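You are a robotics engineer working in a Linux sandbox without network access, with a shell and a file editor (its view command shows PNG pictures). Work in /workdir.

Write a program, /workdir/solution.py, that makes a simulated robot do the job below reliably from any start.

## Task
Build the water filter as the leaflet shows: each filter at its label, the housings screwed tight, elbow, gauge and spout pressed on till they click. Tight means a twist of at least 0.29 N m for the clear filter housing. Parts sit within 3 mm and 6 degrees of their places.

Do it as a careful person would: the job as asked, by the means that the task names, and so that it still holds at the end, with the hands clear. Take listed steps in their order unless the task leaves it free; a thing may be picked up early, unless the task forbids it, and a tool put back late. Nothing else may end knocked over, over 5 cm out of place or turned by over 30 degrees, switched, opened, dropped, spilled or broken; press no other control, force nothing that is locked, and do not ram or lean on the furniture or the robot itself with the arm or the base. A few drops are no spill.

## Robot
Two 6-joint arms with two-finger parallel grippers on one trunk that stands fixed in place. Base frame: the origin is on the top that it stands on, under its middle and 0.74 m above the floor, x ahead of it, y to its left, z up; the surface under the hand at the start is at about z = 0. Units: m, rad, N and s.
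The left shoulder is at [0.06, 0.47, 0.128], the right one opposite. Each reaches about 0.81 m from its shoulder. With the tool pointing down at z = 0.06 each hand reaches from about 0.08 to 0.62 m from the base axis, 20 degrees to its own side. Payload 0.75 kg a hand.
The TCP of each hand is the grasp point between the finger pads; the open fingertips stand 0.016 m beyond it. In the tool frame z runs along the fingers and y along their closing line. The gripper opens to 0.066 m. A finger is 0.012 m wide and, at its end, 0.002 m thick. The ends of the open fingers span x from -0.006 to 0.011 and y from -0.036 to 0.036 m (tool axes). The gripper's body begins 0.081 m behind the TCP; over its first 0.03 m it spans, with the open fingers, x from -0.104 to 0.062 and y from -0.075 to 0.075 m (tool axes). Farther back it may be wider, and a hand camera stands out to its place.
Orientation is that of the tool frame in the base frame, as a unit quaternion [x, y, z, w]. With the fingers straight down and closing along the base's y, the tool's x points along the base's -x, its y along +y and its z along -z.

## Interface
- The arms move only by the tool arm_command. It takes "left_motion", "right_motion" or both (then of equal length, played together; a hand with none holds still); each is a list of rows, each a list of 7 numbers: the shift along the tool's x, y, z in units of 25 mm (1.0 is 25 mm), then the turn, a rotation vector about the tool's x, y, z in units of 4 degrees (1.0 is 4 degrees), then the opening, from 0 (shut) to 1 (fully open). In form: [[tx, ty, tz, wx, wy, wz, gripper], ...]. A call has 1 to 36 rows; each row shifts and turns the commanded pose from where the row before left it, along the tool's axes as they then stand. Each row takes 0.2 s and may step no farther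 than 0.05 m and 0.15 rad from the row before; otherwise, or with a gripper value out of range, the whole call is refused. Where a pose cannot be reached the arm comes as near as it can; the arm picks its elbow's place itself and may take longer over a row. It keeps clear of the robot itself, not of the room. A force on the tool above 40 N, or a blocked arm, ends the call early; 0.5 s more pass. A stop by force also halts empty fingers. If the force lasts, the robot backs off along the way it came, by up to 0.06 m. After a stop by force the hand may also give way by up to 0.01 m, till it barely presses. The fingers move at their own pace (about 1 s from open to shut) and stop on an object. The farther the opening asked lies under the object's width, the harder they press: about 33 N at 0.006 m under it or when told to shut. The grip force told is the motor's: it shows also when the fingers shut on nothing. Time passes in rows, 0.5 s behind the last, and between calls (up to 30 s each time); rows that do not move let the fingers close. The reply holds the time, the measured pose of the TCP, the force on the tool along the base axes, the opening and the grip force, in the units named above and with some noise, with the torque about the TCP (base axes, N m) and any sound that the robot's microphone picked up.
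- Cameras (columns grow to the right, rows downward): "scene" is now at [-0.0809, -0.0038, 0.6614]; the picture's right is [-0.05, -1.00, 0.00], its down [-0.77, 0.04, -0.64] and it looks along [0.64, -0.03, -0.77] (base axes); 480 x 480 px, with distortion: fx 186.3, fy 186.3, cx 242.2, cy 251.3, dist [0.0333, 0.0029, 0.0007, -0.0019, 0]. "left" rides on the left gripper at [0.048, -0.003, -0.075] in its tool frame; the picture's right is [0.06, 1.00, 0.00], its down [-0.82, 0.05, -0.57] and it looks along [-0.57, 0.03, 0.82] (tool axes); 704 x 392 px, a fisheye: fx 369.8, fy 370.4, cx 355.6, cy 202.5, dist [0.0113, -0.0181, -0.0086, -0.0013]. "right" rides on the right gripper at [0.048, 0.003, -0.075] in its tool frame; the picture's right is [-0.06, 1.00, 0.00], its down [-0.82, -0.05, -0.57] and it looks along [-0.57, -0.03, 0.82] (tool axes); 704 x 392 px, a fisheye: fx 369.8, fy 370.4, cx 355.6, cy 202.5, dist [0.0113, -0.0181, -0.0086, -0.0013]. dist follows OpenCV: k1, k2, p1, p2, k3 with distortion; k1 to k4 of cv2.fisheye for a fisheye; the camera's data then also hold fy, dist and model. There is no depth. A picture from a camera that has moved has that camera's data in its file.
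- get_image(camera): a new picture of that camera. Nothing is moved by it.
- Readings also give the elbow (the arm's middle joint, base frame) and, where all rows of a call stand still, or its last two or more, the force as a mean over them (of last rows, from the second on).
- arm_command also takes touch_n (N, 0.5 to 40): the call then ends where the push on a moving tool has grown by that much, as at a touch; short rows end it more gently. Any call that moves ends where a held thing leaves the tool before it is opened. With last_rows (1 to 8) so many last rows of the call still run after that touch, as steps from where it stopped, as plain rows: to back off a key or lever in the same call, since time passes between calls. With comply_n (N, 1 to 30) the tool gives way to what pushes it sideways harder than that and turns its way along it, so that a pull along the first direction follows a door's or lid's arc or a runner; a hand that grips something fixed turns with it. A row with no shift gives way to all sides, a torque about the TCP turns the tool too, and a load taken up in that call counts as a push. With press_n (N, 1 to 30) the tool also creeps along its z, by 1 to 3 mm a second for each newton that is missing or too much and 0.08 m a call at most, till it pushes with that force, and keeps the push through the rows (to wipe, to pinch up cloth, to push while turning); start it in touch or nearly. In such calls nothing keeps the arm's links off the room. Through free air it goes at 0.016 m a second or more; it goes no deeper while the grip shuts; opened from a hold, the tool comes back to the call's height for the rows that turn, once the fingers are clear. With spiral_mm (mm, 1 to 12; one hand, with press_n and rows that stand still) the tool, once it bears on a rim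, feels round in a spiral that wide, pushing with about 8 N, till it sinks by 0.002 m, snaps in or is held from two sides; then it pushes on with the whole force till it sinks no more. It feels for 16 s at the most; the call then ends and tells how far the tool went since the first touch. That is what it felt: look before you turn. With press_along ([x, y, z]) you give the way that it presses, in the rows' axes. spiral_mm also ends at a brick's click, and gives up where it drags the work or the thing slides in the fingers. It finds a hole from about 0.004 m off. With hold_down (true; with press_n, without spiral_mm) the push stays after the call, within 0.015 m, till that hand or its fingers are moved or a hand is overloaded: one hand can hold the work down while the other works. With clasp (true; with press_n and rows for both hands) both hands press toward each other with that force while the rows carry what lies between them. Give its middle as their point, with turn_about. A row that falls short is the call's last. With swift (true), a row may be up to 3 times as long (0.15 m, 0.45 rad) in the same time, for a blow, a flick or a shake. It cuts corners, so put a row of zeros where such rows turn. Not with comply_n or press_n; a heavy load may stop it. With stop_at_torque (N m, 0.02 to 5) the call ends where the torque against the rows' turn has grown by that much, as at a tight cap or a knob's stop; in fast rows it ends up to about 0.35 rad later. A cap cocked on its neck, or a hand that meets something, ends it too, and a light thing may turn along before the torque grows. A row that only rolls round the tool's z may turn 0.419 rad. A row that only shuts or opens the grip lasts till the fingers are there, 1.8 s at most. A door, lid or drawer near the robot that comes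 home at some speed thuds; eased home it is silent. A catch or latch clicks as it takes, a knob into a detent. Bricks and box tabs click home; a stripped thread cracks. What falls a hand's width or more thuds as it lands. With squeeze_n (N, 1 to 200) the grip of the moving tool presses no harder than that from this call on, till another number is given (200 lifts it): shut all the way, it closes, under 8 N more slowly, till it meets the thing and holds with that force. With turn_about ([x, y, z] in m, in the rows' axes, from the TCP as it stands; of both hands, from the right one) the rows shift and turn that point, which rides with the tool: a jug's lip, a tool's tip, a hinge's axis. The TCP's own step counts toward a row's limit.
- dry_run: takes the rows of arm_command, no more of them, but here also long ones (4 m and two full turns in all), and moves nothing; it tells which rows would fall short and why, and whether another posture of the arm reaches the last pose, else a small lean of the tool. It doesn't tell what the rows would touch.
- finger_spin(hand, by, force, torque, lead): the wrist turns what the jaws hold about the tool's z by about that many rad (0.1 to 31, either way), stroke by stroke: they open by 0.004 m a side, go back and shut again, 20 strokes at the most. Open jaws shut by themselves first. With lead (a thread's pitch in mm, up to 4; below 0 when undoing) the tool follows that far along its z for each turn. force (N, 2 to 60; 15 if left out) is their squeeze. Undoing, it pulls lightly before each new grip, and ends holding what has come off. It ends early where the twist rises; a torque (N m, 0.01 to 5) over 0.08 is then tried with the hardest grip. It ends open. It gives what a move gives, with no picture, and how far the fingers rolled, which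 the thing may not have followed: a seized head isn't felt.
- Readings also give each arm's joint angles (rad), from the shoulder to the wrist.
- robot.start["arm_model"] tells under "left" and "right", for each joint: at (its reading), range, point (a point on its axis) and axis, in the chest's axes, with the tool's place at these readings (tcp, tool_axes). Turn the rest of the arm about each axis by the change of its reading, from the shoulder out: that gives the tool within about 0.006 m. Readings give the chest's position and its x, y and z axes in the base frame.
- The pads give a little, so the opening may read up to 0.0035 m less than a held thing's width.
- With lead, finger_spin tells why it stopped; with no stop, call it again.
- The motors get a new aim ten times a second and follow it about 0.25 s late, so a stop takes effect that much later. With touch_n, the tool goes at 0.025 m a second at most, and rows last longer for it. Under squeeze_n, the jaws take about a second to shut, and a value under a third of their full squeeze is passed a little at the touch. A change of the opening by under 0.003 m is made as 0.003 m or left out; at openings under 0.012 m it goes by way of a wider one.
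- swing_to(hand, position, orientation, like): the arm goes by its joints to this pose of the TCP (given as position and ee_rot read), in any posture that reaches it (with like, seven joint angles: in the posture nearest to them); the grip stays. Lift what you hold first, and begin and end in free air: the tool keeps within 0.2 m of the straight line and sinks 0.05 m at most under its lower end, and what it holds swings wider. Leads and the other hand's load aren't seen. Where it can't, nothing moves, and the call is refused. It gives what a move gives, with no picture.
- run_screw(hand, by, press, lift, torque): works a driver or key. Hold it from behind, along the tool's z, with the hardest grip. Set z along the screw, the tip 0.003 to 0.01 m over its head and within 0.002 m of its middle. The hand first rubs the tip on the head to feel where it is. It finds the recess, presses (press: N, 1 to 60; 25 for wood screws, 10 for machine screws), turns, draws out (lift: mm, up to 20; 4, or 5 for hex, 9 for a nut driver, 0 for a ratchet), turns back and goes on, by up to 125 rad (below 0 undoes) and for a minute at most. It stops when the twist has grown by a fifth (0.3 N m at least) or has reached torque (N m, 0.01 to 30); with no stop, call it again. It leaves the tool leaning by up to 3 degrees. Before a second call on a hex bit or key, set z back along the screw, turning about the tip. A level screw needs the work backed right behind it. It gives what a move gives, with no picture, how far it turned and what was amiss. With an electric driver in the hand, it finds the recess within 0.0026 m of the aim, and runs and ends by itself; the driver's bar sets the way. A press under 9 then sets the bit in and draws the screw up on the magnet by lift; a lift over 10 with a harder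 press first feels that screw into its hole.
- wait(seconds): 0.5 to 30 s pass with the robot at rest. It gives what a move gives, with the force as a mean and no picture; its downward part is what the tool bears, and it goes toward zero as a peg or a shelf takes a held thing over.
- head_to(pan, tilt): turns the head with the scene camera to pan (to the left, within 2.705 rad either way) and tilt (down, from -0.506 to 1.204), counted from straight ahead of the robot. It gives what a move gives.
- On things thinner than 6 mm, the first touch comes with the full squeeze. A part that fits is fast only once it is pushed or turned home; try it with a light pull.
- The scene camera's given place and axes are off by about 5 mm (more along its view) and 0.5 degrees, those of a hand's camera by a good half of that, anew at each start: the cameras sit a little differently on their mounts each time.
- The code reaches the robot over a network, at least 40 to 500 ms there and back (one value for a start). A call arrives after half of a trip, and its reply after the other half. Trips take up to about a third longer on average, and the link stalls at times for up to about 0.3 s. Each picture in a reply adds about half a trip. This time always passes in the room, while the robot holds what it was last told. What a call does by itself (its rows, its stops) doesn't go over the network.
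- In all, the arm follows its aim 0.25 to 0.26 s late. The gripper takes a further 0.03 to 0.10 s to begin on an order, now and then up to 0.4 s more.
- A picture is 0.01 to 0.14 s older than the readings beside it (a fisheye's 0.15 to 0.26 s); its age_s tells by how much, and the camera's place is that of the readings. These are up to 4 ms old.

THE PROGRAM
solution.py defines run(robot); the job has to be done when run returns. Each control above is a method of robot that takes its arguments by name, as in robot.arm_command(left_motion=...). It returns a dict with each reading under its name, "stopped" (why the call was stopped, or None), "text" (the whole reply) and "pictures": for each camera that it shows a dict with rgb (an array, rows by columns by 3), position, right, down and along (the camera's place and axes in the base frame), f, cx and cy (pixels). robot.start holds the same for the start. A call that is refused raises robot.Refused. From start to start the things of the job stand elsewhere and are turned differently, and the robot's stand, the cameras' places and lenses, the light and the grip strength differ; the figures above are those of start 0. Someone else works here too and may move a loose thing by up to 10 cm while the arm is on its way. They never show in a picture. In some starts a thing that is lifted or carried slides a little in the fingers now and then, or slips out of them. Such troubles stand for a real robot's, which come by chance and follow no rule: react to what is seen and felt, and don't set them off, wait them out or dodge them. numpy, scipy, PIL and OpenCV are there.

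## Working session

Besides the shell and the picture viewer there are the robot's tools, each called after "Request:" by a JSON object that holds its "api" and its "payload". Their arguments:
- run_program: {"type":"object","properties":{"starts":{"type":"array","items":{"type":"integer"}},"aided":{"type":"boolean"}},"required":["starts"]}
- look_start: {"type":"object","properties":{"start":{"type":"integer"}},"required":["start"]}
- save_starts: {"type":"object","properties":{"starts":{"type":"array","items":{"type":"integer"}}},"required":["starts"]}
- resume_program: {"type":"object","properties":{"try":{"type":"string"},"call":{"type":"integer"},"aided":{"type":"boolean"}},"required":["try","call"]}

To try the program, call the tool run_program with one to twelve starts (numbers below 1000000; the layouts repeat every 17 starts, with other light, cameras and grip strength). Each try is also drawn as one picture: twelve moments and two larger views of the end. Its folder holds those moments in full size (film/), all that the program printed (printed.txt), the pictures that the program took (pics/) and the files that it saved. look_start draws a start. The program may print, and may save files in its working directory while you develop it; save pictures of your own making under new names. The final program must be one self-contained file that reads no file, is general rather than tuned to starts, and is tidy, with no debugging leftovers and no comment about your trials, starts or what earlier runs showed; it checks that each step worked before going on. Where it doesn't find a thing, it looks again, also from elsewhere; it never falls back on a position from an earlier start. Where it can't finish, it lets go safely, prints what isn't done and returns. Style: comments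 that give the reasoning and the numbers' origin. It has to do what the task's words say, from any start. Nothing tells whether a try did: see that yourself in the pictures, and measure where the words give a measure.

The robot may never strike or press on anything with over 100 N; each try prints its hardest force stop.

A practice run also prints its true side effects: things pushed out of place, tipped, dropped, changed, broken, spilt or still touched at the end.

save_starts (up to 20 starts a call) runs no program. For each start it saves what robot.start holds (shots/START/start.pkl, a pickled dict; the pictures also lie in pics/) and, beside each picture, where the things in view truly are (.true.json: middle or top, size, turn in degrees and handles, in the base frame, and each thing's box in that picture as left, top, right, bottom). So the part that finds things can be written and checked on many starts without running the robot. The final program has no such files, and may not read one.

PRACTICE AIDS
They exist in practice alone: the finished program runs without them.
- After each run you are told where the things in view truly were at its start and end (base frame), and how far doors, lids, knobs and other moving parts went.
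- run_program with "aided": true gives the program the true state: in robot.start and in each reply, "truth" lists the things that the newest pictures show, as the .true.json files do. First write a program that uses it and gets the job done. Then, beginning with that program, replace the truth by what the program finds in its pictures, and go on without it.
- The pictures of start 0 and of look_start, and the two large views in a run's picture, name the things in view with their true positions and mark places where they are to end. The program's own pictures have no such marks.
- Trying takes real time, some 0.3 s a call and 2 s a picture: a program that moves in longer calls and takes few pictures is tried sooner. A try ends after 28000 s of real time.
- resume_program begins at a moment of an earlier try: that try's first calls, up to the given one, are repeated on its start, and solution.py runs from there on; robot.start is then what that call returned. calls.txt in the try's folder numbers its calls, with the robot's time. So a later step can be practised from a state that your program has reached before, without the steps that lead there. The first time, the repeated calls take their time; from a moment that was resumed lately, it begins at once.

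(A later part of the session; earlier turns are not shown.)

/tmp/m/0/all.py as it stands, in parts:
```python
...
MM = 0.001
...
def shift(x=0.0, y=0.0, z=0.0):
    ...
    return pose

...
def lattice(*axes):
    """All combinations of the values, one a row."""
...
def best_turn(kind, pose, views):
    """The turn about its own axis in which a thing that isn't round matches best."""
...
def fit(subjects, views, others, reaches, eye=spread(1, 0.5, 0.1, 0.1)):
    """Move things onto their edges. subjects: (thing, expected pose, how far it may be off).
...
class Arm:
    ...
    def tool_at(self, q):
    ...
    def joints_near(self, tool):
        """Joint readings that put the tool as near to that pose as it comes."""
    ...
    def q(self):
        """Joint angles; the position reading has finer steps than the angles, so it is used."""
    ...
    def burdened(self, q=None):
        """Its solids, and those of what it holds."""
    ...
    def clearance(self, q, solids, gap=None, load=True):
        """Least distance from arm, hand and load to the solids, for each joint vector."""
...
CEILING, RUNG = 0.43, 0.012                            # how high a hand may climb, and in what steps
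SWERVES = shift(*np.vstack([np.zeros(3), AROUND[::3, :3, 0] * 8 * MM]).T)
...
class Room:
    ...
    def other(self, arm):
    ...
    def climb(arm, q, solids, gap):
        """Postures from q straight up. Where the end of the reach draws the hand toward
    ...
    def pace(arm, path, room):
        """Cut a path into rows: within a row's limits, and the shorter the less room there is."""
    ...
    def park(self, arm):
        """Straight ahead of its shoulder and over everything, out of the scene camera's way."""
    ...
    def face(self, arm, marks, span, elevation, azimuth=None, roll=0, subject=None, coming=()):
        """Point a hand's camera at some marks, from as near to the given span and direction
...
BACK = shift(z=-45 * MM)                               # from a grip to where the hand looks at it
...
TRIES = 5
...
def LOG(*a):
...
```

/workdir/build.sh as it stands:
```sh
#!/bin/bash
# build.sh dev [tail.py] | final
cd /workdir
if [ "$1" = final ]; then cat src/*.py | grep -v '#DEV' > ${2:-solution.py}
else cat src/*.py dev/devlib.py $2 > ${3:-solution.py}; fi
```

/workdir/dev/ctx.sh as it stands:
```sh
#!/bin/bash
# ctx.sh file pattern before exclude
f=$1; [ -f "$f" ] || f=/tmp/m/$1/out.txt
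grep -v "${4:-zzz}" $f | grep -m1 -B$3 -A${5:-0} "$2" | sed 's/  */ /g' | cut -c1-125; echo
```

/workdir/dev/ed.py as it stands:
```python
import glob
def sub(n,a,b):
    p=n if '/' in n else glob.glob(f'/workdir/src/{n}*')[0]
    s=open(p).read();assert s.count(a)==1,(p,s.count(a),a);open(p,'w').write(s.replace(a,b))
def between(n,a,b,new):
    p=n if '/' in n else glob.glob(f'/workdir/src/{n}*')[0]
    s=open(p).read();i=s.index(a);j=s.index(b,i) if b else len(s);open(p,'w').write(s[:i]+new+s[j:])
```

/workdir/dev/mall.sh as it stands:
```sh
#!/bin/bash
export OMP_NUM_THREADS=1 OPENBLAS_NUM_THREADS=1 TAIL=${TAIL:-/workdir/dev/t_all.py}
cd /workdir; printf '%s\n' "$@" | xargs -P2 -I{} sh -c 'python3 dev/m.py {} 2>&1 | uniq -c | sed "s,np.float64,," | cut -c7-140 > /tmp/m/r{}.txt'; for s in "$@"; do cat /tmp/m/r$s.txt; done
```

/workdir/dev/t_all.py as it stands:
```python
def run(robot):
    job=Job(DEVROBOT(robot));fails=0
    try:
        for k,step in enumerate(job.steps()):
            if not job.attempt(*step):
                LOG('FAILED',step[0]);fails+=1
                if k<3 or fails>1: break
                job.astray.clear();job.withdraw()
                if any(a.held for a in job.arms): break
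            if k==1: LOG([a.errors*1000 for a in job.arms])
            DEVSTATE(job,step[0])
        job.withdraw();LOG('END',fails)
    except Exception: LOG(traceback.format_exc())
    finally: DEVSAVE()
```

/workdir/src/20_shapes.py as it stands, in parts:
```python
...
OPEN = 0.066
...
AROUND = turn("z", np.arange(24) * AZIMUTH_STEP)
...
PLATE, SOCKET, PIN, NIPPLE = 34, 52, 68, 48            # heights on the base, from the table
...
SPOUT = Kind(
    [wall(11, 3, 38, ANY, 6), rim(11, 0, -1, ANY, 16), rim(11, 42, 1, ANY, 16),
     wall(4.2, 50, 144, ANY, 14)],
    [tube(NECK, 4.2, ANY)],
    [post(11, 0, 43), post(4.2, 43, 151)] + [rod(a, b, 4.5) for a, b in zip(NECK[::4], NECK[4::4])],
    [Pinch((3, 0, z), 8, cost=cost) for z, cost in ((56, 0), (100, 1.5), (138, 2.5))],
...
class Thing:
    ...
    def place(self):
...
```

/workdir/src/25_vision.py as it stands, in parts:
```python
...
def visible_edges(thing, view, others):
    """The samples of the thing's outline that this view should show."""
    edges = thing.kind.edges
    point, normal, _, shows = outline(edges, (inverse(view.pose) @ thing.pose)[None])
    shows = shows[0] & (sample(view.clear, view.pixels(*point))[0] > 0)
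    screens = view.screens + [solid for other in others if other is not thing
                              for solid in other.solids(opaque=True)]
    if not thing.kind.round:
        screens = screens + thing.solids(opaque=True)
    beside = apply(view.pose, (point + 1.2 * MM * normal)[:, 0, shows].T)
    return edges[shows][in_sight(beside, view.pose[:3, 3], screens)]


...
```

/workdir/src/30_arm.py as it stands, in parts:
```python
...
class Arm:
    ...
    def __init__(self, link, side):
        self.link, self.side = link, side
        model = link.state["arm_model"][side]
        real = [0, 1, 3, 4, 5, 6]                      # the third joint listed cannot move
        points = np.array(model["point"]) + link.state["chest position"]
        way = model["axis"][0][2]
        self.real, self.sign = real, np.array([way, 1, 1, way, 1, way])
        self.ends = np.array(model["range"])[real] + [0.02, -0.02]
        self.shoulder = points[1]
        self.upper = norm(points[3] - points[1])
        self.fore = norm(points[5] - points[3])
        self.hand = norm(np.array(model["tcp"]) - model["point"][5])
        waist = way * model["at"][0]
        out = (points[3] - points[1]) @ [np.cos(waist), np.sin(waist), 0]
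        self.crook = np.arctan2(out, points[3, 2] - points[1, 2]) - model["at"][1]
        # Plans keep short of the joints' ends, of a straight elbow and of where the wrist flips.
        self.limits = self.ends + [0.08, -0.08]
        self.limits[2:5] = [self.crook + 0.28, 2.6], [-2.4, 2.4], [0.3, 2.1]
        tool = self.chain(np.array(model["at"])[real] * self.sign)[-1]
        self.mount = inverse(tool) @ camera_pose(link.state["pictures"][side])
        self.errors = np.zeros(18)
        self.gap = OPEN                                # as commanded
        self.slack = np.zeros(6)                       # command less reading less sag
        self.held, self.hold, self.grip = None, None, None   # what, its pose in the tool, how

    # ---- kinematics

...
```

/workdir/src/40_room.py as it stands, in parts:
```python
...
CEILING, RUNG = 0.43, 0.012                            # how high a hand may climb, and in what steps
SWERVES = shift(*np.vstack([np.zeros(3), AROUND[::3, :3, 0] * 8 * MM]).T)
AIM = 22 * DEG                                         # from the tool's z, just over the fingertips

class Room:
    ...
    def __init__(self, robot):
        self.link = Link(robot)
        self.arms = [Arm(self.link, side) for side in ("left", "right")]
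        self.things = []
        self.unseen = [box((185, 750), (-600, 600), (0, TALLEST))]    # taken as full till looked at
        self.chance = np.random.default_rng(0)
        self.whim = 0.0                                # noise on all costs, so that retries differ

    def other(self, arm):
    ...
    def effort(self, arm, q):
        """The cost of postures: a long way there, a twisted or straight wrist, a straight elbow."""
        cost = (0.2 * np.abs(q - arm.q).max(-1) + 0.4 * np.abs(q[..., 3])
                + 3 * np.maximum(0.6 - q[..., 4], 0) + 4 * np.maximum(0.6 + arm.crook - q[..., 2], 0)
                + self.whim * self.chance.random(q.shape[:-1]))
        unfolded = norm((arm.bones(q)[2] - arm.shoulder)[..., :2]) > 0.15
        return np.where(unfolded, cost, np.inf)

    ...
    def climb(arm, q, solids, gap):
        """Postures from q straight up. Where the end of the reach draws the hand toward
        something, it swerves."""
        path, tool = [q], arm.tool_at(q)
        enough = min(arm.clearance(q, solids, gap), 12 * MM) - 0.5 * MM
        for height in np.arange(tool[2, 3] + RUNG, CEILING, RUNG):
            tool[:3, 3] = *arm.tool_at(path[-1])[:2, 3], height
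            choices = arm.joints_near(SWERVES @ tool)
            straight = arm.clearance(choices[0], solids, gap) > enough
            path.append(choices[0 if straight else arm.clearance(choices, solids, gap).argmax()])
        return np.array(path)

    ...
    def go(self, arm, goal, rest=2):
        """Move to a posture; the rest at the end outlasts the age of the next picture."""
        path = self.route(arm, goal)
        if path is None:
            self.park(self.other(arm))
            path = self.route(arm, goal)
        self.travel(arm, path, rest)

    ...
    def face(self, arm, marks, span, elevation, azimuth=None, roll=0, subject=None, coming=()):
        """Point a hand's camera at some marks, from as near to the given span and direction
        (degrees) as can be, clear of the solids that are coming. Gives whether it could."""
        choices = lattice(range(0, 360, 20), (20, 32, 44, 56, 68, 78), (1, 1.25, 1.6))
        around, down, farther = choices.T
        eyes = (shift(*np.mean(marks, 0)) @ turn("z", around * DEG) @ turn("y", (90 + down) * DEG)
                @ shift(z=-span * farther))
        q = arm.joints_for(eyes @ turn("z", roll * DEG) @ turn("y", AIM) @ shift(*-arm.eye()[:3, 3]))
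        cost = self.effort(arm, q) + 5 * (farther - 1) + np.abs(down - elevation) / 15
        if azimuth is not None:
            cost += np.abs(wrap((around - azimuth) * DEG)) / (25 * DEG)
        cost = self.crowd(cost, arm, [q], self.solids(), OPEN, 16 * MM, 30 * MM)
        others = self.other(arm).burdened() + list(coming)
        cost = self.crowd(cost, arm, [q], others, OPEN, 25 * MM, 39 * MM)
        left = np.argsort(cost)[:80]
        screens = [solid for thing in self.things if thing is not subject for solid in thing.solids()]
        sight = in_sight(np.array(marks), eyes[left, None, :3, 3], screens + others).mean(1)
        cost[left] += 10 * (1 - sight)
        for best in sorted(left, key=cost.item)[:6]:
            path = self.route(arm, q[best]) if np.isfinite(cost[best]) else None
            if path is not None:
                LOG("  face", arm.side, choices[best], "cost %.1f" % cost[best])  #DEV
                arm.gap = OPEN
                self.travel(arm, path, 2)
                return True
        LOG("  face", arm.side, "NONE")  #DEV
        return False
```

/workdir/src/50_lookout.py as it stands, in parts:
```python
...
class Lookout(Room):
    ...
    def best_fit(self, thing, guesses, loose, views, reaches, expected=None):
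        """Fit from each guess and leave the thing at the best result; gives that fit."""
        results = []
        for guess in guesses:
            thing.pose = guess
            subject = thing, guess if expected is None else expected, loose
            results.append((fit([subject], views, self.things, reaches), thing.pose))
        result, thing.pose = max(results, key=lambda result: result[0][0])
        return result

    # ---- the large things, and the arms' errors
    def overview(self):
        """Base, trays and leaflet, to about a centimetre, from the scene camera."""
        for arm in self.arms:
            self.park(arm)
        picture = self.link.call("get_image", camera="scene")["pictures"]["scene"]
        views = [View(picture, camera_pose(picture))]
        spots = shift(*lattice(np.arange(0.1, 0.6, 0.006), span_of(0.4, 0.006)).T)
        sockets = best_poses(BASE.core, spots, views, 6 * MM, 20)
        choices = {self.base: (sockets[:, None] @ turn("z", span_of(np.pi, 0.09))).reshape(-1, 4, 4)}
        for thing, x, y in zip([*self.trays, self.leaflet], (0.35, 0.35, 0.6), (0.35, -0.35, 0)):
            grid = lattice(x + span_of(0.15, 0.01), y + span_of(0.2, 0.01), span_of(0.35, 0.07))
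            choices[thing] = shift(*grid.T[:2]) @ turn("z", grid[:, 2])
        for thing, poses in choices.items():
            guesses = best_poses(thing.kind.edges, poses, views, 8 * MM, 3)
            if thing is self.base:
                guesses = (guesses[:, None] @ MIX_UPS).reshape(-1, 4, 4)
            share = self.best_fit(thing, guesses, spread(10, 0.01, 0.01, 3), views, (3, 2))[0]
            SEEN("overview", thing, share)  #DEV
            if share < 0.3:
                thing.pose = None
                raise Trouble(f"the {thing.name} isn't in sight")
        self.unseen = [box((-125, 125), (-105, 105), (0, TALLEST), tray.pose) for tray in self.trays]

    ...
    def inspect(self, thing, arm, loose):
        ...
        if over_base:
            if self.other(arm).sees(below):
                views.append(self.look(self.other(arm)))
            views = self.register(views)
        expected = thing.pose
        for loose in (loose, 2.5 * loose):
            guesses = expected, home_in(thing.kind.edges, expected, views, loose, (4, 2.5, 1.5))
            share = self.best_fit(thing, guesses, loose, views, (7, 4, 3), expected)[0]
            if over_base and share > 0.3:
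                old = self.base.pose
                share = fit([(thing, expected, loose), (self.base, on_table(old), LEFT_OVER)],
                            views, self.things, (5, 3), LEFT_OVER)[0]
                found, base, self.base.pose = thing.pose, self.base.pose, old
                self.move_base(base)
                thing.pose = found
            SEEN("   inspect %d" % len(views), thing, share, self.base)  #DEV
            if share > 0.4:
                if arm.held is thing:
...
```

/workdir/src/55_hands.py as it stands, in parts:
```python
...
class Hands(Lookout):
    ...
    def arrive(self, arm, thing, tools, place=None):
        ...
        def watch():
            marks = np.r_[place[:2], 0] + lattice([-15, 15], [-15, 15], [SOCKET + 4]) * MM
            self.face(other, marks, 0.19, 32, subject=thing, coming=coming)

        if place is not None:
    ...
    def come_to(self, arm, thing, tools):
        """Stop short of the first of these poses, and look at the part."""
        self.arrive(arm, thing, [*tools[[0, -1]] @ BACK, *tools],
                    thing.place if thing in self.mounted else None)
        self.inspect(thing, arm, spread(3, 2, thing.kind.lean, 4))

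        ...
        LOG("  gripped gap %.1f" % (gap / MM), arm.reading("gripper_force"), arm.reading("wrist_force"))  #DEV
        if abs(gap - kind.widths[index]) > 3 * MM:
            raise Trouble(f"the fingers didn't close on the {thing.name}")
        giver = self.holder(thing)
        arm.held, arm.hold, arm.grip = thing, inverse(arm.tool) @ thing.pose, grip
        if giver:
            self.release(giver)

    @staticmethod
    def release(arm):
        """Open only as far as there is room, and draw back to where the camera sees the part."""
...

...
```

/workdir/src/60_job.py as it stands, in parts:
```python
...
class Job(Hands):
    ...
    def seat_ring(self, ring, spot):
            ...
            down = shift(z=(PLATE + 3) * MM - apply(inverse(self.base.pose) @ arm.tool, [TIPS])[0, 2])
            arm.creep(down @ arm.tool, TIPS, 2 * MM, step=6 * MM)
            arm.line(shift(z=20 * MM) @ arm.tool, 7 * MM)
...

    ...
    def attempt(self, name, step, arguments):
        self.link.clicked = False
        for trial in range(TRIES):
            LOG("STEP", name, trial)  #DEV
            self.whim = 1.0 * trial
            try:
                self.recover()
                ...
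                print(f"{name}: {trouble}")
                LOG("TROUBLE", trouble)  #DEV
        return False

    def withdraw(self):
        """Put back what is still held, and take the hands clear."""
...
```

```bash
cd /workdir && cat > /tmp/e.py <<'EOF'
exec(open('dev/ed.py').read())
sub('40','''SWERVES = shift(*np.vstack([np.zeros(3), AROUND[::3, :3, 0] * 8 * MM]).T)
''','''SWERVES = shift(*np.vstack([np.zeros(3)] + [AROUND[::3, :3, 0] * way * MM for way in (8, 16)]).T)
# Bulges of a way across, in waist, shoulder and elbow: they lead round the pole and the other arm.
DETOURS = sorted(lattice((0, -0.25, 0.25, -0.5, 0.5), (0, -0.3), (0, 0.4), [0], [0], [0]), key=norm)
''')
sub('40','''        self.chance = np.random.default_rng(0)
        self.whim = 0.0                                # noise on all costs, so that retries differ
''','')
sub('40','''"""The cost of postures: a long way there, a twisted or straight wrist, a straight elbow."""''','''"""The cost of postures: a long way there, a twisted or straight wrist, a straight elbow,
        or having given trouble before."""''')
sub('40','self.whim * self.chance.random(q.shape[:-1]))','sum(2 * (np.abs(q - bad).max(-1) < 0.4) for bad in arm.shunned))')
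between('40','            choices = arm.joints_near(SWERVES @ tool)','    @staticmethod\n    def pace','''            choices = np.clip(arm.joints_near(SWERVES @ tool), path[-1] - 0.2, path[-1] + 0.2)
            free = arm.clearance(choices[:1], solids, gap)
            if free[0] < enough:
                free = np.minimum(arm.clearance(choices, solids, gap), enough + 3 * MM)
            if free.max() < min(3 * MM, room[0] - MM):     # going up or down is that exact
                break
            path.append(choices[free.argmax()])
            room.append(free.max())
        return np.array(path), np.array(room)

    def route(self, arm, goal):
        """Rows of joint angles: up, across as low as is clear, and down; or None."""
        solids, gap = self.solids() + self.other(arm).burdened(), None if arm.held else OPEN
        (up, up_room), (down, down_room) = (self.climb(arm, q, solids, gap) for q in (arm.q, goal))
        heights = [arm.tool_at(leg)[:, 2, 3] for leg in (up, down)]
        levels = [*np.arange(min(heights[0][0], heights[1][0]), CEILING, 3 * RUNG), CEILING]
        for detour in DETOURS:
            for level in levels[::-4][::-1] if detour.any() else levels:
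                i, j = (np.abs(leg - level).argmin() for leg in heights)
                count = int((np.abs(up[i] - down[j]) + 2 * np.abs(detour)) @ [40, 30, 25, 12, 12, 6]) + 2
                across = np.linspace(up[i], down[j], count)
                across = np.clip(across + np.outer(np.sin(np.linspace(0, np.pi, count)), detour), *arm.ends.T)
                room = arm.clearance(across, solids, gap)
                # 15 mm are wanted, and nearer the ends what can be gained from the room there.
                gain = (2 * np.arange(count) - 1) * MM
                if (room >= np.minimum(np.minimum(room[0] + gain, room[-1] + gain[::-1]), 15 * MM)).all():
                    if detour.any(): LOG("  detour", detour)  #DEV
                    return self.pace(arm, np.vstack([up[:i], across, down[:j][::-1]]),
                                     np.r_[up_room[:i], room, down_room[:j][::-1]])
        LOG("  no route", arm.side, room.min() / MM, len(up), len(down), "from", arm.q, "to", goal, "ends", up_room[0] / MM, down_room[0] / MM)  #DEV
        return None

''')
sub('40','''        """Postures from q straight up. Where the end of the reach draws the hand toward
        something, it swerves."""
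        path, tool = [q], arm.tool_at(q)
        enough = min(arm.clearance(q, solids, gap), 12 * MM) - 0.5 * MM
''','''        """Postures from q upward as far as is free, and the room at each. Where something is
        overhead, or the end of the reach draws the hand toward something, it swerves."""
        path, room, tool = [q], [arm.clearance(q, solids, gap)], arm.tool_at(q)
        enough = min(room[0], 12 * MM) - 0.5 * MM
''')
sub('40','''        path = self.route(arm, goal)
        if path is None:
            self.park(''','''        path, arm.goal = self.route(arm, goal), goal
        if path is None:
            self.park(''')
sub('40','''                arm.gap = OPEN
''','''                arm.gap, arm.goal = OPEN, q[best]
''')
sub('30','''        self.held, self.hold, self.grip = None, None, None   # what, its pose in the tool, how
''','''        self.held, self.hold, self.grip = None, None, None   # what, its pose in the tool, how
        self.goal, self.shunned = self.q, []           # postures: the latest, and troublesome ones
''')
sub('60','''        for trial in range(TRIES):
            LOG("STEP", name, trial)  #DEV
            self.whim = 1.0 * trial
''','''        for arm in self.arms:
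            arm.shunned = []
        for _ in range(TRIES):
            LOG("STEP", name, _)  #DEV
''')
sub('60','''                LOG("TROUBLE", trouble)  #DEV
''','''                LOG("TROUBLE", trouble)  #DEV
                for arm in self.arms:
                    arm.shunned.append(arm.goal)
''')
sub('50','''        """Fit from each guess and leave the thing at the best result; gives that fit."""
        results = []
        for guess in guesses:
            thing.pose = guess
            subject = thing, guess if expected is None else expected, loose
            results.append((fit([subject], views, self.things, reaches), thing.pose))
        result, thing.pose = max(results, key=lambda result: result[0][0])
        return result
''','''        """Fit from each guess and leave the thing at the best result, a later guess having to be
        clearly better. Gives that fit."""
        best = None
        for guess in guesses:
            thing.pose = guess
            result = fit([(thing, guess if expected is None else expected, loose)], views, self.things, reaches)
            if best is None or result[0] > best[0] + 0.03:
                best, pose = result, thing.pose
        thing.pose = pose
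        return best
''')
sub('50','''            if over_base and share > 0.3:
''','''            if not thing.kind.round:
                guesses = thing.pose, best_turn(thing.kind, thing.pose, views)
                share = self.best_fit(thing, guesses, loose, views, (4, 3), expected)[0]
            if over_base and share > 0.3:
''')
sub('55','''            marks = np.r_[place[:2], 0] + lattice([-15, 15], [-15, 15], [SOCKET + 4]) * MM
            self.face(other, marks, 0.19, 32, subject=thing, coming=coming)
''','''            tall = thing.kind is SPOUT and thing in self.mounted       # its neck tells its turn
            marks = np.r_[place[:2], 0] + lattice([-15, 15], [-15, 15], [SOCKET + 4] + [210] * tall) * MM
            self.face(other, marks, *((0.26, 50) if tall else (0.19, 32)), subject=thing, coming=coming)
''')
EOF
python3 /tmp/e.py && dev/mall.sh 0 4 5 7 8 10 11 16
```

```text
1 0 OK sim 1003s cpu 27s calls 672 pics 165 real 45s ((0.0008), 'other arm')
1 4 OK sim 940s cpu 25s calls 620 pics 153 real 42s ((0.0021), 'base')
1 5 OK sim 980s cpu 28s calls 646 pics 155 real 46s ((0.0031), 'base')
1 7 OK sim 930s cpu 26s calls 643 pics 163 real 44s ((0.0022), 'base')
1 8 OK sim 929s cpu 26s calls 614 pics 153 real 43s ((0.0016), 'housing')
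1 10 OK sim 901s cpu 25s calls 617 pics 153 real 42s ((0.0023), 'base')
1 11 OK sim 953s cpu 21s calls 632 pics 155 real 34s ((0.0014), 'base')
1 16 OK sim 933s cpu 19s calls 616 pics 155 real 32s ((0.0029), 'base')
```

```bash
cd /workdir && dev/ctx.sh 0 "CLOSE.*other arm" 12 "creep\|register" 3; grep -h "detour\|CLOSE\|no route" /tmp/m/{0,4,5,7,8,10,11,16}/out.txt | cut -c1-120; grep -h "search elbow" /tmp/m/4/out.txt
```

```text
[439 657s] MOCK gripped housing off [ 1.1 -1.8 0. ] z 99.2
[440 658s] gripped gap 54.0 33 [0 0 1]
[442 663s] stroke 5.8 [ 0.6 -0. -2.6] [0. 0. 5.8] [0. 0. 5.]
[445 670s] MOCK gripped housing off [-0.3 -2.5 0. ] z 99.2
[448 676s] stroke 11.5 [ 0.9 -0.3 -5.1] [0. 0. 5.4] [0. 0. 5.]
[451 683s] MOCK gripped housing off [-2. -1.7 0. ] z 99.2
[453 685s] MOCK strain 3.3
[454 689s] stroke 17.3 [ 1.3 -0.3 -7.8] [0. 0. 5.3] [0. 0. 5.]
[459 697s] MOCK gripped housing off [-1.5 -0.7 0. ] z 98.3
[462 703s] >> arm_command {'stop_at_torque': 0.15} [] torque
[462 703s] stroke 23.0 [ 0. -0.2 -9.9] [0. 0. 3.8] [ 0. 0. 45.]
[464 705s] wring [ 0. 0. 54.1] 0.54
[466 707s] MOCK CLOSE right other arm 0.8
[470 710s] inspect 2 onbase housing 0.81 at [90. -0.1 39. ] lean 0.6 ERR [ 0. -0.1 1. ]
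[470 710s] check housing [ 0. -0.1 1. ] askew 0.6
[470 710s] STEP elbow 0

[185 274s] MOCK CLOSE right base 1.4
[466 707s] MOCK CLOSE right other arm 0.8
[470 710s]   detour [ 0.2 -0.3  0.4  0.   0.   0. ]
[560 854s]   detour [0.2 0.  0.  0.  0.  0. ]
[541 825s]   detour [ 0.  -0.3  0.   0.   0.   0. ]
[104 174s] MOCK CLOSE left base 1.4
[549 832s]   detour [0.2 0.  0.  0.  0.  0. ]
[577 869s]   detour [ 0.  -0.3  0.   0.   0.   0. ]
[35 77s] search elbow 0.31 at [ 276.9 -364.8    2. ] lean 0.5 yaw -88.2 ERR [-0.  -1.3 -2. ] 2.1
```

```bash
cd /workdir && cat > /tmp/e.py <<'EOF'
exec(open('dev/ed.py').read())
sub('55','[*tools[[0, -1]] @ BACK, *tools]','[*tools @ BACK, *tools]')
sub('60','TIPS, 2 * MM, step=6 * MM)','TIPS, 2 * MM, step=6 * MM, firm=14)')
EOF
python3 /tmp/e.py && dev/mall.sh 0 1 && ./build.sh dev dev/t_all.py
```

```text
1 0 OK sim 1010s cpu 19s calls 681 pics 163 real 32s ((0.0027), 'base')
1 1 OK sim 914s cpu 18s calls 614 pics 151 real 30s ((0.001), 'base')
```

Request:
{"api": "run_program", "payload": {"starts": [0,3,6,11], "aided": true}}

```text
start 0: the program ran to its end; ended at 1210 s after 1033 calls; force stops 0; side effects: none; picture: runs/019_start0/film.png
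truly, at the start (base frame, m): filter base middle [0.282, -0.078, 0.034], turned -145.0 degrees; sealing ring middle [0.284, 0.254, 0.014], turned -90.0 degrees; white sediment filter middle [0.384, -0.339, 0.054], turned -82.0 degrees; sealing ring middle [0.374, 0.254, 0.014], turned -90.0 degrees; black carbon filter middle [0.473, -0.326, 0.054], turned -82.0 degrees; sealing ring middle [0.464, 0.253, 0.014], turned -90.0 degrees; orange resin filter middle [0.309, -0.343, 0.054], turned -122.0 degrees; clear filter housing middle [0.285, 0.35, 0.065], turned -90.0 degrees; clear filter housing middle [0.375, 0.35, 0.065], turned -90.0 degrees; clear filter housing middle [0.465, 0.349, 0.065], turned -90.0 degrees; inlet elbow middle [0.303, -0.444, 0.022], turned -82.0 degrees; pressure gauge middle [0.368, -0.435, 0.022], turned -82.0 degrees; swan neck spout middle [0.494, -0.422, 0.098], turned 98.0 degrees; grey tray middle [0.375, 0.302, 0.007], turned -90.0 degrees; grey tray middle [0.391, -0.387, 0.01], turned -82.0 degrees; water filter leaflet middle [0.623, -0.035, 0.133], turned -90.0 degrees
truly, at the end (base frame, m): filter base middle [0.282, -0.077, 0.034], turned -145.0 degrees; sealing ring middle [0.215, -0.138, 0.036], turned 108.0 degrees; white sediment filter middle [0.363, -0.035, 0.102], turned 29.0 degrees; sealing ring middle [0.363, -0.035, 0.036], turned 38.0 degrees; black carbon filter middle [0.289, -0.088, 0.102], turned -31.0 degrees; sealing ring middle [0.289, -0.086, 0.036], turned 4.0 degrees; orange resin filter middle [0.215, -0.138, 0.102], turned -56.0 degrees; clear filter housing middle [0.289, -0.087, 0.099], turned 7.0 degrees; clear filter housing middle [0.363, -0.036, 0.099], turned 24.0 degrees; clear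 filter housing middle [0.215, -0.138, 0.099], turned 87.0 degrees; inlet elbow middle [0.446, -0.001, 0.052], turned -146.0 degrees; pressure gauge middle [0.411, 0.036, 0.052], turned -146.0 degrees; swan neck spout middle [0.13, -0.158, 0.129], turned -144.0 degrees; grey tray middle [0.389, -0.388, 0.01], turned -82.0 degrees; grey tray middle [0.372, 0.306, 0.007], turned -91.0 degrees; folded teal t-shirt middle [0.184, 0.721, 0.03], turned -89.0 degrees
ring 1: the fingers didn't close on the ring
ring 3: the ring doesn't lie flat
elbow: the fingers didn't close on the elbow

start 3: the program ran to its end; ended at 1394 s after 878 calls; force stops 0; side effects: none; picture: runs/019_start3/film.png
truly, at the start (base frame, m): filter base middle [0.307, -0.036, 0.034], turned -91.0 degrees; sealing ring middle [0.215, 0.251, 0.014], turned -91.0 degrees; white sediment filter middle [0.358, -0.384, 0.054], turned 99.0 degrees; sealing ring middle [0.305, 0.25, 0.014], turned -91.0 degrees; black carbon filter middle [0.417, -0.328, 0.054], turned -87.0 degrees; sealing ring middle [0.395, 0.249, 0.014], turned -91.0 degrees; orange resin filter middle [0.27, -0.323, 0.054], turned -73.0 degrees; clear filter housing middle [0.217, 0.347, 0.065], turned -91.0 degrees; clear filter housing middle [0.307, 0.346, 0.065], turned -91.0 degrees; clear filter housing middle [0.397, 0.345, 0.065], turned -91.0 degrees; inlet elbow middle [0.237, -0.43, 0.022], turned -87.0 degrees; pressure gauge middle [0.302, -0.428, 0.022], turned -87.0 degrees; swan neck spout middle [0.43, -0.426, 0.098], turned 93.0 degrees; water filter leaflet middle [0.567, 0.005, 0.133], turned -91.0 degrees; grey tray middle [0.33, -0.381, 0.01], turned -87.0 degrees; grey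 tray middle [0.306, 0.298, 0.007], turned -91.0 degrees
truly, at the end (base frame, m): filter base middle [0.307, -0.036, 0.034], turned -91.0 degrees; sealing ring middle [0.317, -0.127, 0.036], turned 28.0 degrees; white sediment filter middle [0.321, 0.054, 0.102], turned 157.0 degrees; sealing ring middle [0.321, 0.054, 0.036], turned -136.0 degrees; black carbon filter middle [0.319, -0.036, 0.102], turned -45.0 degrees; sealing ring middle [0.319, -0.035, 0.036], turned -14.0 degrees; orange resin filter middle [0.317, -0.126, 0.102], turned -45.0 degrees; clear filter housing middle [0.319, -0.036, 0.108], turned 136.0 degrees; clear filter housing middle [0.321, 0.054, 0.099], turned -148.0 degrees; clear filter housing middle [0.318, -0.126, 0.099], turned -115.0 degrees; inlet elbow middle [0.34, 0.142, 0.052], turned -91.0 degrees; pressure gauge middle [0.29, 0.135, 0.052], turned -91.0 degrees; swan neck spout middle [0.284, -0.207, 0.129], turned -88.0 degrees; grey tray middle [0.329, -0.381, 0.01], turned -87.0 degrees; grey tray middle [0.306, 0.298, 0.007], turned -91.0 degrees; folded teal t-shirt middle [0.133, 0.721, 0.03], turned -89.0 degrees
housing 2: the left arm was stopped: stopped in row 1 (left hand): the held thing left the tool; the commanded pose is now the measured one
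housing 2: the housing wasn't found
housing 2: the housing wasn't found
housing 2: the housing wasn't found
housing 2: the housing wasn't found
gauge: the gauge isn't where it should be

start 6: the program ran to its end; ended at 1280 s after 1018 calls; force stops 0; side effects: none; picture: runs/019_start6/film.png
truly, at the start (base frame, m): filter base middle [0.311, 0.011, 0.034], turned -134.0 degrees; sealing ring middle [0.275, 0.295, 0.014], turned -90.0 degrees; white sediment filter middle [0.367, -0.248, 0.054], turned 152.0 degrees; sealing ring middle [0.365, 0.296, 0.014], turned -90.0 degrees; black carbon filter middle [0.472, -0.267, 0.054], turned -88.0 degrees; sealing ring middle [0.455, 0.296, 0.014], turned -90.0 degrees; orange resin filter middle [0.288, -0.244, 0.054], turned 43.0 degrees; clear filter housing middle [0.275, 0.391, 0.065], turned -90.0 degrees; clear filter housing middle [0.365, 0.392, 0.065], turned -90.0 degrees; clear filter housing middle [0.455, 0.392, 0.065], turned -90.0 degrees; inlet elbow middle [0.29, -0.365, 0.022], turned -88.0 degrees; pressure gauge middle [0.355, -0.364, 0.022], turned -88.0 degrees; swan neck spout middle [0.483, -0.364, 0.098], turned 92.0 degrees; grey tray middle [0.365, 0.344, 0.007], turned -90.0 degrees; grey tray middle [0.384, -0.318, 0.01], turned -88.0 degrees; water filter leaflet middle [0.623, 0.015, 0.133], turned -90.0 degrees
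truly, at the end (base frame, m): filter base middle [0.311, 0.011, 0.034], turned -134.0 degrees; sealing ring middle [0.319, 0.002, 0.036], turned -174.0 degrees; white sediment filter middle [0.382, 0.067, 0.102], turned -162.0 degrees; sealing ring middle [0.383, 0.067, 0.036], turned -29.0 degrees; black carbon filter middle [0.32, 0.003, 0.102], turned -27.0 degrees; sealing ring middle [0.257, -0.062, 0.036], turned -147.0 degrees; orange resin filter middle [0.257, -0.062, 0.102], turned 73.0 degrees; clear filter housing middle [0.32, 0.002, 0.099], turned -129.0 degrees; clear filter housing middle [0.382, 0.067, 0.099], turned -161.0 degrees; clear filter housing middle [0.257, -0.062, 0.099], turned 55.0 degrees; inlet elbow middle [0.457, 0.118, 0.052], turned -134.0 degrees; pressure gauge middle [0.415, 0.147, 0.052], turned -134.0 degrees; swan neck spout middle [0.166, -0.104, 0.128], turned -108.0 degrees; grey tray middle [0.369, 0.348, 0.007], turned -90.0 degrees; grey tray middle [0.383, -0.318, 0.01], turned -88.0 degrees; folded teal t-shirt middle [0.184, 0.771, 0.03], turned -89.0 degrees
ring 1: the fingers met something on their way to the ring
ring 2: the fingers met something on their way to the ring
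ring 2: the fingers met something on their way to the ring
housing 2: the housing isn't tight
elbow: the elbow caught on an edge
elbow: the elbow caught on an edge
elbow: the elbow caught on an edge
gauge: the gauge caught on an edge
spout: the spout has clicked, but doesn't look straight
spout: the spout has clicked, but doesn't look straight

start 11: the program ran to its end; ended at 1045 s after 807 calls; force stops 0; side effects: none; picture: runs/019_start11/film.png
truly, at the start (base frame, m): filter base middle [0.272, 0.016, 0.034], turned -61.0 degrees; sealing ring middle [0.288, 0.307, 0.014], turned -90.0 degrees; white sediment filter middle [0.367, -0.265, 0.054], turned -90.0 degrees; sealing ring middle [0.378, 0.307, 0.014], turned -90.0 degrees; black carbon filter middle [0.457, -0.266, 0.054], turned -90.0 degrees; sealing ring middle [0.468, 0.307, 0.014], turned -90.0 degrees; orange resin filter middle [0.277, -0.265, 0.054], turned -90.0 degrees; clear filter housing middle [0.288, 0.403, 0.065], turned -90.0 degrees; clear filter housing middle [0.378, 0.403, 0.065], turned -90.0 degrees; clear filter housing middle [0.468, 0.403, 0.065], turned -90.0 degrees; inlet elbow middle [0.272, -0.357, 0.022], turned -90.0 degrees; pressure gauge middle [0.337, -0.358, 0.022], turned -90.0 degrees; swan neck spout middle [0.464, -0.364, 0.098], turned 90.0 degrees; grey tray middle [0.367, -0.313, 0.01], turned -90.0 degrees; grey tray middle [0.378, 0.355, 0.007], turned -90.0 degrees; water filter leaflet middle [0.623, 0.015, 0.133], turned -90.0 degrees
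truly, at the end (base frame, m): filter base middle [0.273, 0.016, 0.034], turned -61.0 degrees; sealing ring middle [0.283, 0.021, 0.036], turned -48.0 degrees; white sediment filter middle [0.24, 0.1, 0.102], turned -170.0 degrees; sealing ring middle [0.24, 0.1, 0.036], turned -154.0 degrees; black carbon filter middle [0.284, 0.021, 0.102], turned -17.0 degrees; sealing ring middle [0.326, -0.056, 0.036], turned -178.0 degrees; orange resin filter middle [0.326, -0.057, 0.102], turned -31.0 degrees; clear filter housing middle [0.283, 0.022, 0.099], turned -127.0 degrees; clear filter housing middle [0.24, 0.101, 0.099], turned -160.0 degrees; clear filter housing middle [0.326, -0.057, 0.099], turned 108.0 degrees; inlet elbow middle [0.213, 0.186, 0.052], turned -61.0 degrees; pressure gauge middle [0.173, 0.155, 0.052], turned -62.0 degrees; swan neck spout middle [0.336, -0.142, 0.129], turned -63.0 degrees; grey tray middle [0.378, 0.355, 0.007], turned -90.0 degrees; grey tray middle [0.366, -0.314, 0.01], turned -91.0 degrees; folded teal t-shirt middle [0.183, 0.771, 0.03], turned -89.0 degrees
```

```bash
cd /workdir; ls runs/019_start0 runs/019_start0/pics | head -20; cat runs/019_start0/printed.txt | head; grep -h ">>" runs/019_start*/out.txt | sed 's/^\[[^]]*\]//; s/[0-9.]\+/N/g' | sort | uniq -c | cut -c1-260
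```

```text
runs/019_start0:
calls.pkl
calls.txt
film
film.png
out.txt
pics
printed.txt
solution.py
states.pkl

runs/019_start0/pics:
000_left.json
000_left.png
000_right.json
000_right.png
000_scene.json
000_scene.png
004_scene.json
004_scene.png
ring 1: the fingers didn't close on the ring
ring 3: the ring doesn't lie flat
elbow: the fingers didn't close on the elbow
      6    >> arm_command {'stop_at_torque': N} ['stopped in row N (left hand): the torque grew by the amount asked; the commanded pose is now the measured one'] 
      6    >> arm_command {'stop_at_torque': N} ['stopped in row N (right hand): the torque grew by the amount asked; the commanded pose is now the measured one'] 
      1    >> arm_command {} ["left hand out of reach, approached as far as the arm can: row N (row N: the arm can't take that pose from this posture; short by N m and N rad)"] 
      1    >> arm_command {} ['heard: pop'] 
     12    >> arm_command {} ['heard: snap'] 
      1    >> arm_command {} ['stopped in row N (left hand): the held thing left the tool; the commanded pose is now the measured one'] 
```

```bash
cd /workdir && cat > dev/step.sh <<'EOF'
#!/bin/bash
# step.sh run_start from to [exclude] [width]
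sed -n "/$2/,/$3/p" /workdir/runs/${1%_*}_start${1#*_}/out.txt | grep -v "${4:-zzz}" | sed 's/  */ /g; s/\[ /[/g; s/ \]/]/g' | cut -c1-${5:-130}
EOF
chmod +x dev/step.sh; dev/step.sh 019_0 "STEP ring 1 0" "STEP ring 2" "register"
```

```text
[42 85s] STEP ring 1 0
[42 85s] plan ring left grip 6 13 turn 16 [4.3 inf]
[44 89s] inspect 1 ring 0.86 at [375.2 255.6 11.2] lean 0.5 ERR [-2.1 -0.7 -0.8]
[47 92s] creep [1.9 0.6 2.6] sup 14.6 bend 1.47 [7.6 5.]
[49 94s] gripped gap 0.0 24.8 [2.5 -1.5 -1.6]
[49 94s] TROUBLE the fingers didn't close on the ring
[49 94s] STEP ring 1 1
[52 98s] plan ring left grip 6 11 turn 18 [4.5 inf]
[54 101s] inspect 1 ring 0.90 at [375.3 255.9 11.3] lean 0.5 ERR [-2. -0.4 -0.7]
[57 105s] creep [1.4 -1.1 0.1] sup 6.1 bend 1.46 [4.1 5.]
[58 106s] creep [1.3 -1. 0.1] sup 4.6 bend 1.47 [-11.4 5.]
[59 106s] creep [0.8 -0.7 0.] sup 5.1 bend 1.47 [-11.4 5.]
[60 107s] creep [0.3 -0.4 0.1] sup 2.8 bend 1.47 [-11.4 5.]
[61 108s] gripped gap 4.4 33.0 [3.6 -4.3 1.2]
[62 110s] face right [20. 32. 1.2] cost 1.8
[66 118s] inspect 2 onbase ring 0.90 at [-92.3 0.8 77.5] lean 3.0 ERR [-0.2 -0.4 0.5] tilt 3
[66 118s] creep [2.4 0.7 6.5] sup 1.7 bend 0.68 [11.4 5.]
[67 120s] creep [1.1 0.9 0.3] sup -1.4 bend 0.61 [14.2 -5.]
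[68 121s] creep [0.6 -0.5 0.4] sup -1.6 bend 0.60 [7.3 5.]
[69 122s] creep [0.7 -1.6 -0.7] sup 1.1 bend 0.59 [-14.5 5.]
[70 122s] creep [-0.5 -0.7 -1.3] sup 1.5 bend 0.60 [-14.5 5.]
[71 123s] creep [-0.9 -0.9 -1.] sup 1.5 bend 0.61 [-14.5 3.]
[72 124s] creep [0.5 -0.8 1.8] sup 0.8 bend 0.62 [-6.3 -5.]
[73 125s] creep [0.1 1.2 2.6] sup 1.5 bend 0.62 [14.4 -5.]
[74 126s] creep [0.3 0.3 0.1] sup -1.5 bend 0.61 [12. -0.1]
[76 126s] inspect 2 onbase ring 0.84 at [-90.4 -0.3 71.] lean 0.2 ERR [-0.5 -1.2 -0.]
[76 126s] station 71 miss [0.1 0.5 -0.]
[76 126s] creep [0.1 0.5 9.] sup -1.5 bend 0.61 [12. -0.1]
[77 127s] creep [0. 0.4 6.8] sup 1.4 bend 0.61 [14.4 3.8]
[78 127s] creep [0.5 -0.1 5.3] sup 2.0 bend 0.61 [14.1 5.]
[79 128s] creep [0.9 1.4 -3.] sup -1.9 bend 0.61 [5.3 5.]
[80 129s] creep [0.7 1.4 -4.5] sup 1.2 bend 0.62 [-14.5 5.]
[81 130s] creep [0.8 0.7 2.] sup 1.9 bend 0.64 [-7.5 -2.4]
[82 131s] creep [0.6 2.4 2.5] sup -1.1 bend 0.63 [14.4 -5.]
[83 132s] creep [0.9 2.1 1.] sup 2.5 bend 0.63 [11. 5.]
[83 132s] creep [0.9 2.1 9.] sup 2.5 bend 0.63 [11. 5.]
[84 133s] creep [0.6 -0.2 -1.9] sup 3.6 bend 0.65 [14. -0.8]
[85 134s] creep [0.8 0.1 -2.1] sup -0.3 bend 0.65 [6.3 -5.]
[86 134s] creep [-0.6 0.5 -0.9] sup 1.3 bend 0.64 [-14.5 -3.]
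[87 135s] creep [-0.6 0.3 -0.7] sup 1.3 bend 0.65 [-11.1 -3.6]
[88 136s] creep [-1.2 -0.1 -0.5] sup -0.7 bend 0.64 [13.4 -4.7]
[89 137s] creep [-0.7 0.1 -0.6] sup -1.3 bend 0.64 [-3.7 0.6]
[90 138s] creep [-0. -0.5 -1.] sup 2.2 bend 0.64 [-14.5 5.]
[92 138s] inspect 2 onbase ring 0.87 at [-89.5 0.4 53.] lean 0.1 ERR [0.4 -0.5 0.]
[92 138s] station 54 miss [-0.2 -0.6 -1.]
[92 138s] creep [-0.2 -0.6 -1.] sup 2.2 bend 0.64 [-14.5 5.]
[92 138s] creep [-0.2 -0.6 -1.] sup 2.2 bend 0.64 [-14.5 5.]
[97 142s] inspect 2 onbase ring 0.84 at [-89.8 -0.2 43.9] lean 15.6 ERR [0.1 -1.1 -0.1] tilt 16
[97 142s] check ring [0.2 -0.2 9.9] askew 15.6
[97 142s] reach over ring right 0 4
[97 142s] face left [240. 20. 1.] cost 1.4
[101 150s] inspect 2 onbase ring 0.85 at [-89.7 0.2 43.5] lean 15.6 ERR [0.2 -0.7 -0.5] tilt 16
[103 153s] creep [0.4 -0.1 3.2] sup 2.5 bend 0.86 [12.6 5.]
[104 154s] creep [0.1 -0.5 -1.1] sup 3.8 bend 0.87 [13.8 -0.2]
[104 154s] creep [0. 0. 19.9] sup 3.8 bend 0.87 [13.8 -0.2]
[105 155s] creep [-0.8 -0.1 11.4] sup 1.5 bend 0.89 [11.2 1.1]
[106 156s] creep [-0.6 -0. 4.4] sup 1.8 bend 0.91 [13.8 1.3]
[107 156s] creep [-0.7 -0.5 3.2] sup 5.9 bend 0.92 [13.7 1.1]
[108 157s] creep [-0.6 -0.5 3.2] sup 9.8 bend 0.91 [13.7 2.7]
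[109 158s] creep [-0.5 -0.5 3.2] sup 12.5 bend 0.91 [13.7 5.]
[110 159s] creep [-0.4 -0.4 3.2] sup 16.4 bend 0.91 [13.7 5.]
[116 164s] inspect 2 onbase ring 0.93 at [-90.6 0. 34.] lean 0.6 ERR [-0.2 -0.1 0.]
[116 164s] check ring [-0.6 0. 0.] askew 0.6
[116 164s] STEP ring 2 0
```

```bash
cd /workdir && dev/step.sh 019_0 "STEP ring 3 0" "STEP filter 1" "register\|creep\|face"; echo; dev/step.sh 019_0 "STEP elbow 0" "STEP elbow 1" "register"; echo; dev/step.sh 019_6 "STEP ring 1 0" "gripped" "register"; dev/step.sh 019_6 "STEP ring 2 0" "gripped" "register"
```

```text
[153 202s] STEP ring 3 0
[153 202s] plan ring left grip 2 5 turn 23 [4.9 inf]
[155 208s] inspect 1 ring 0.90 at [282.9 261.8 10.8] lean 0.7 ERR [-2.4 0.5 -1.2]
[160 214s] gripped gap 4.7 33.0 [0.3 -1.4 2.3]
[165 227s] inspect 2 onbase ring 0.88 at [92.6 1.6 81.4] lean 2.5 ERR [-0.7 0.8 1.4] tilt 2
[174 233s] inspect 2 onbase ring 0.87 at [90.5 0.3 71.5] lean 0.2 ERR [-0.2 1.3 1.5]
[174 233s] station 71 miss [-0.2 -0.5 0.5]
[190 245s] inspect 2 onbase ring 0.81 at [90.2 1.2 55.6] lean 0.7 ERR [0.5 0.3 -0.4] tilt 1
[190 245s] station 54 miss [0.6 -1.1 1.6]
[204 256s] inspect 2 onbase ring 0.88 at [91.7 -0.4 53.3] lean 0.4 ERR [-0.4 0.3 0.3]
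[204 256s] station 54 miss [-1.6 -0.6 -0.7]
[218 266s] inspect 2 onbase ring 0.80 at [90.3 -0.7 54.4] lean 0.3 ERR [-0.4 0.4 -0.6]
[218 266s] station 54 miss [-0.6 0.4 0.4]
[223 271s] inspect 2 onbase ring 0.85 at [90.1 -0.1 44.8] lean 17.4 ERR [-0.6 1. 0.8] tilt 18
[223 271s] check ring [0.1 -0.1 10.8] askew 17.4
[223 271s] reach over ring right 0 16
[227 277s] inspect 2 onbase ring 0.81 at [90.3 -0. 44.5] lean 17.6 ERR [-0.4 1. 0.5] tilt 18
[237 286s] inspect 2 onbase ring 0.79 at [90.2 0.1 44.] lean 17.1 ERR [-0.5 1.1 0.] tilt 17
[237 286s] check ring [0.2 0.1 10.] askew 17.1
[237 286s] reach over ring right 0 17
[241 291s] inspect 2 onbase ring 0.83 at [90.2 0. 43.8] lean 17.2 ERR [-0.5 1. -0.2] tilt 17
[254 303s] inspect 2 onbase ring 0.82 at [89.8 0.1 41.4] lean 13.9 ERR [-0.1 0.5 0.4] tilt 14
[254 303s] check ring [-0.2 0.1 7.4] askew 13.9
[254 303s] reach over ring right 0 17
[258 306s] inspect 2 onbase ring 0.82 at [89.7 0.1 41.4] lean 14.0 ERR [-0.1 0.6 0.4] tilt 14
[271 318s] inspect 2 onbase ring 0.92 at [89.4 -0.3 34.] lean 0.5 ERR [0.1 1. -0.]
[271 318s] TROUBLE the ring doesn't lie flat
[271 318s] STEP ring 3 1
[271 318s] check ring [-0.6 -0.3 -0.] askew 0.5
[271 318s] STEP filter 1 0

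[738 864s] STEP elbow 0
[738 864s] plan elbow right grip 8 0 turn 5 [inf 5.4]
[740 869s] inspect 1 elbow 0.65 at [310.2 -450.9 4.2] lean 0.4 yaw -79.9 ERR [3. -1.3 0.2] 2.2
[743 873s] creep [-1.3 0.9 -0.5] sup 1.8 bend 2.09 [7. 5.]
[744 874s] creep [-0.2 1.6 -1.] sup -0.9 bend 2.08 [4.3 -5.]
[745 875s] creep [-0.1 0.7 -0.1] sup -2.8 bend 2.08 [-7.8 -4.8]
[746 876s] gripped gap 20.3 33.0 [0.5 0.3 0.5]
[746 876s] TROUBLE the fingers didn't close on the elbow
[746 876s] STEP elbow 1

[48 103s] STEP ring 1 0
[48 103s] plan ring left grip 6 13 turn 12 [4.2 inf]
[50 107s] inspect 1 ring 0.86 at [370.8 295.7 10.9] lean 0.2 ERR [-1.6 0.4 -1.1]
[53 111s] creep [0.8 -0.1 3.2] sup 12.9 bend 1.59 [10. 5.]
[54 112s] TROUBLE the fingers met something on their way to the ring
[54 112s] STEP ring 1 1
[57 116s] plan ring left grip 6 11 turn 13 [4.1 inf]
[59 118s] inspect 1 ring 0.86 at [371. 295.9 10.8] lean 0.2 ERR [-1.5 0.6 -1.2]
[62 122s] creep [-0.1 -0.8 1.3] sup 2.9 bend 1.59 [10.8 5.]
[63 123s] creep [-0.1 -1.1 1.1] sup 5.3 bend 1.59 [10.7 -1.8]
[64 124s] creep [-0.1 -1.1 1.1] sup 8.6 bend 1.59 [10.7 3.7]
[66 126s] gripped gap 4.5 33.1 [-1. 0.2 -0.7]
[88 148s] STEP ring 2 0
[88 148s] plan ring left grip 6 11 turn 13 [4.3 inf]
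[90 152s] inspect 1 ring 0.86 at [281.1 297.8 9.8] lean 1.2 ERR [-2.4 0.5 -2.2]
[93 156s] creep [0.8 1.1 3.6] sup 4.5 bend 1.90 [9. 5.]
[94 157s] creep [0.8 1. 3.5] sup 15.2 bend 1.90 [8.8 1.7]
[95 158s] TROUBLE the fingers met something on their way to the ring
[95 158s] STEP ring 2 1
[98 162s] plan ring left grip 1 23 turn 23 [4.9 inf]
[100 168s] inspect 1 ring 0.83 at [281.9 297.1 10.3] lean 0.9 ERR [-1.5 -0.2 -1.7]
[103 172s] creep [-0.2 -0.4 3.4] sup 4.8 bend 2.23 [6.3 5.]
[104 173s] creep [1.4 -1.5 3.3] sup 14.9 bend 2.23 [6.5 5.]
[105 174s] TROUBLE the fingers met something on their way to the ring
[105 174s] STEP ring 2 2
[108 178s] plan ring left grip 1 1 turn 3 [4.3 inf]
[110 180s] inspect 1 ring 0.85 at [284. 295.8 10.6] lean 0.7 ERR [-1.5 0.5 -1.4]
[113 185s] creep [-0.8 -0.7 2.4] sup 2.0 bend 2.12 [7.2 2.8]
[114 185s] creep [-0.7 -1.1 0.7] sup 5.5 bend 2.12 [7.3 3.8]
[115 186s] creep [-0.7 -1.1 0.6] sup 9.2 bend 2.12 [7.3 0.5]
[117 188s] gripped gap 4.5 33.5 [-0.3 -0.7 -1.3]
```

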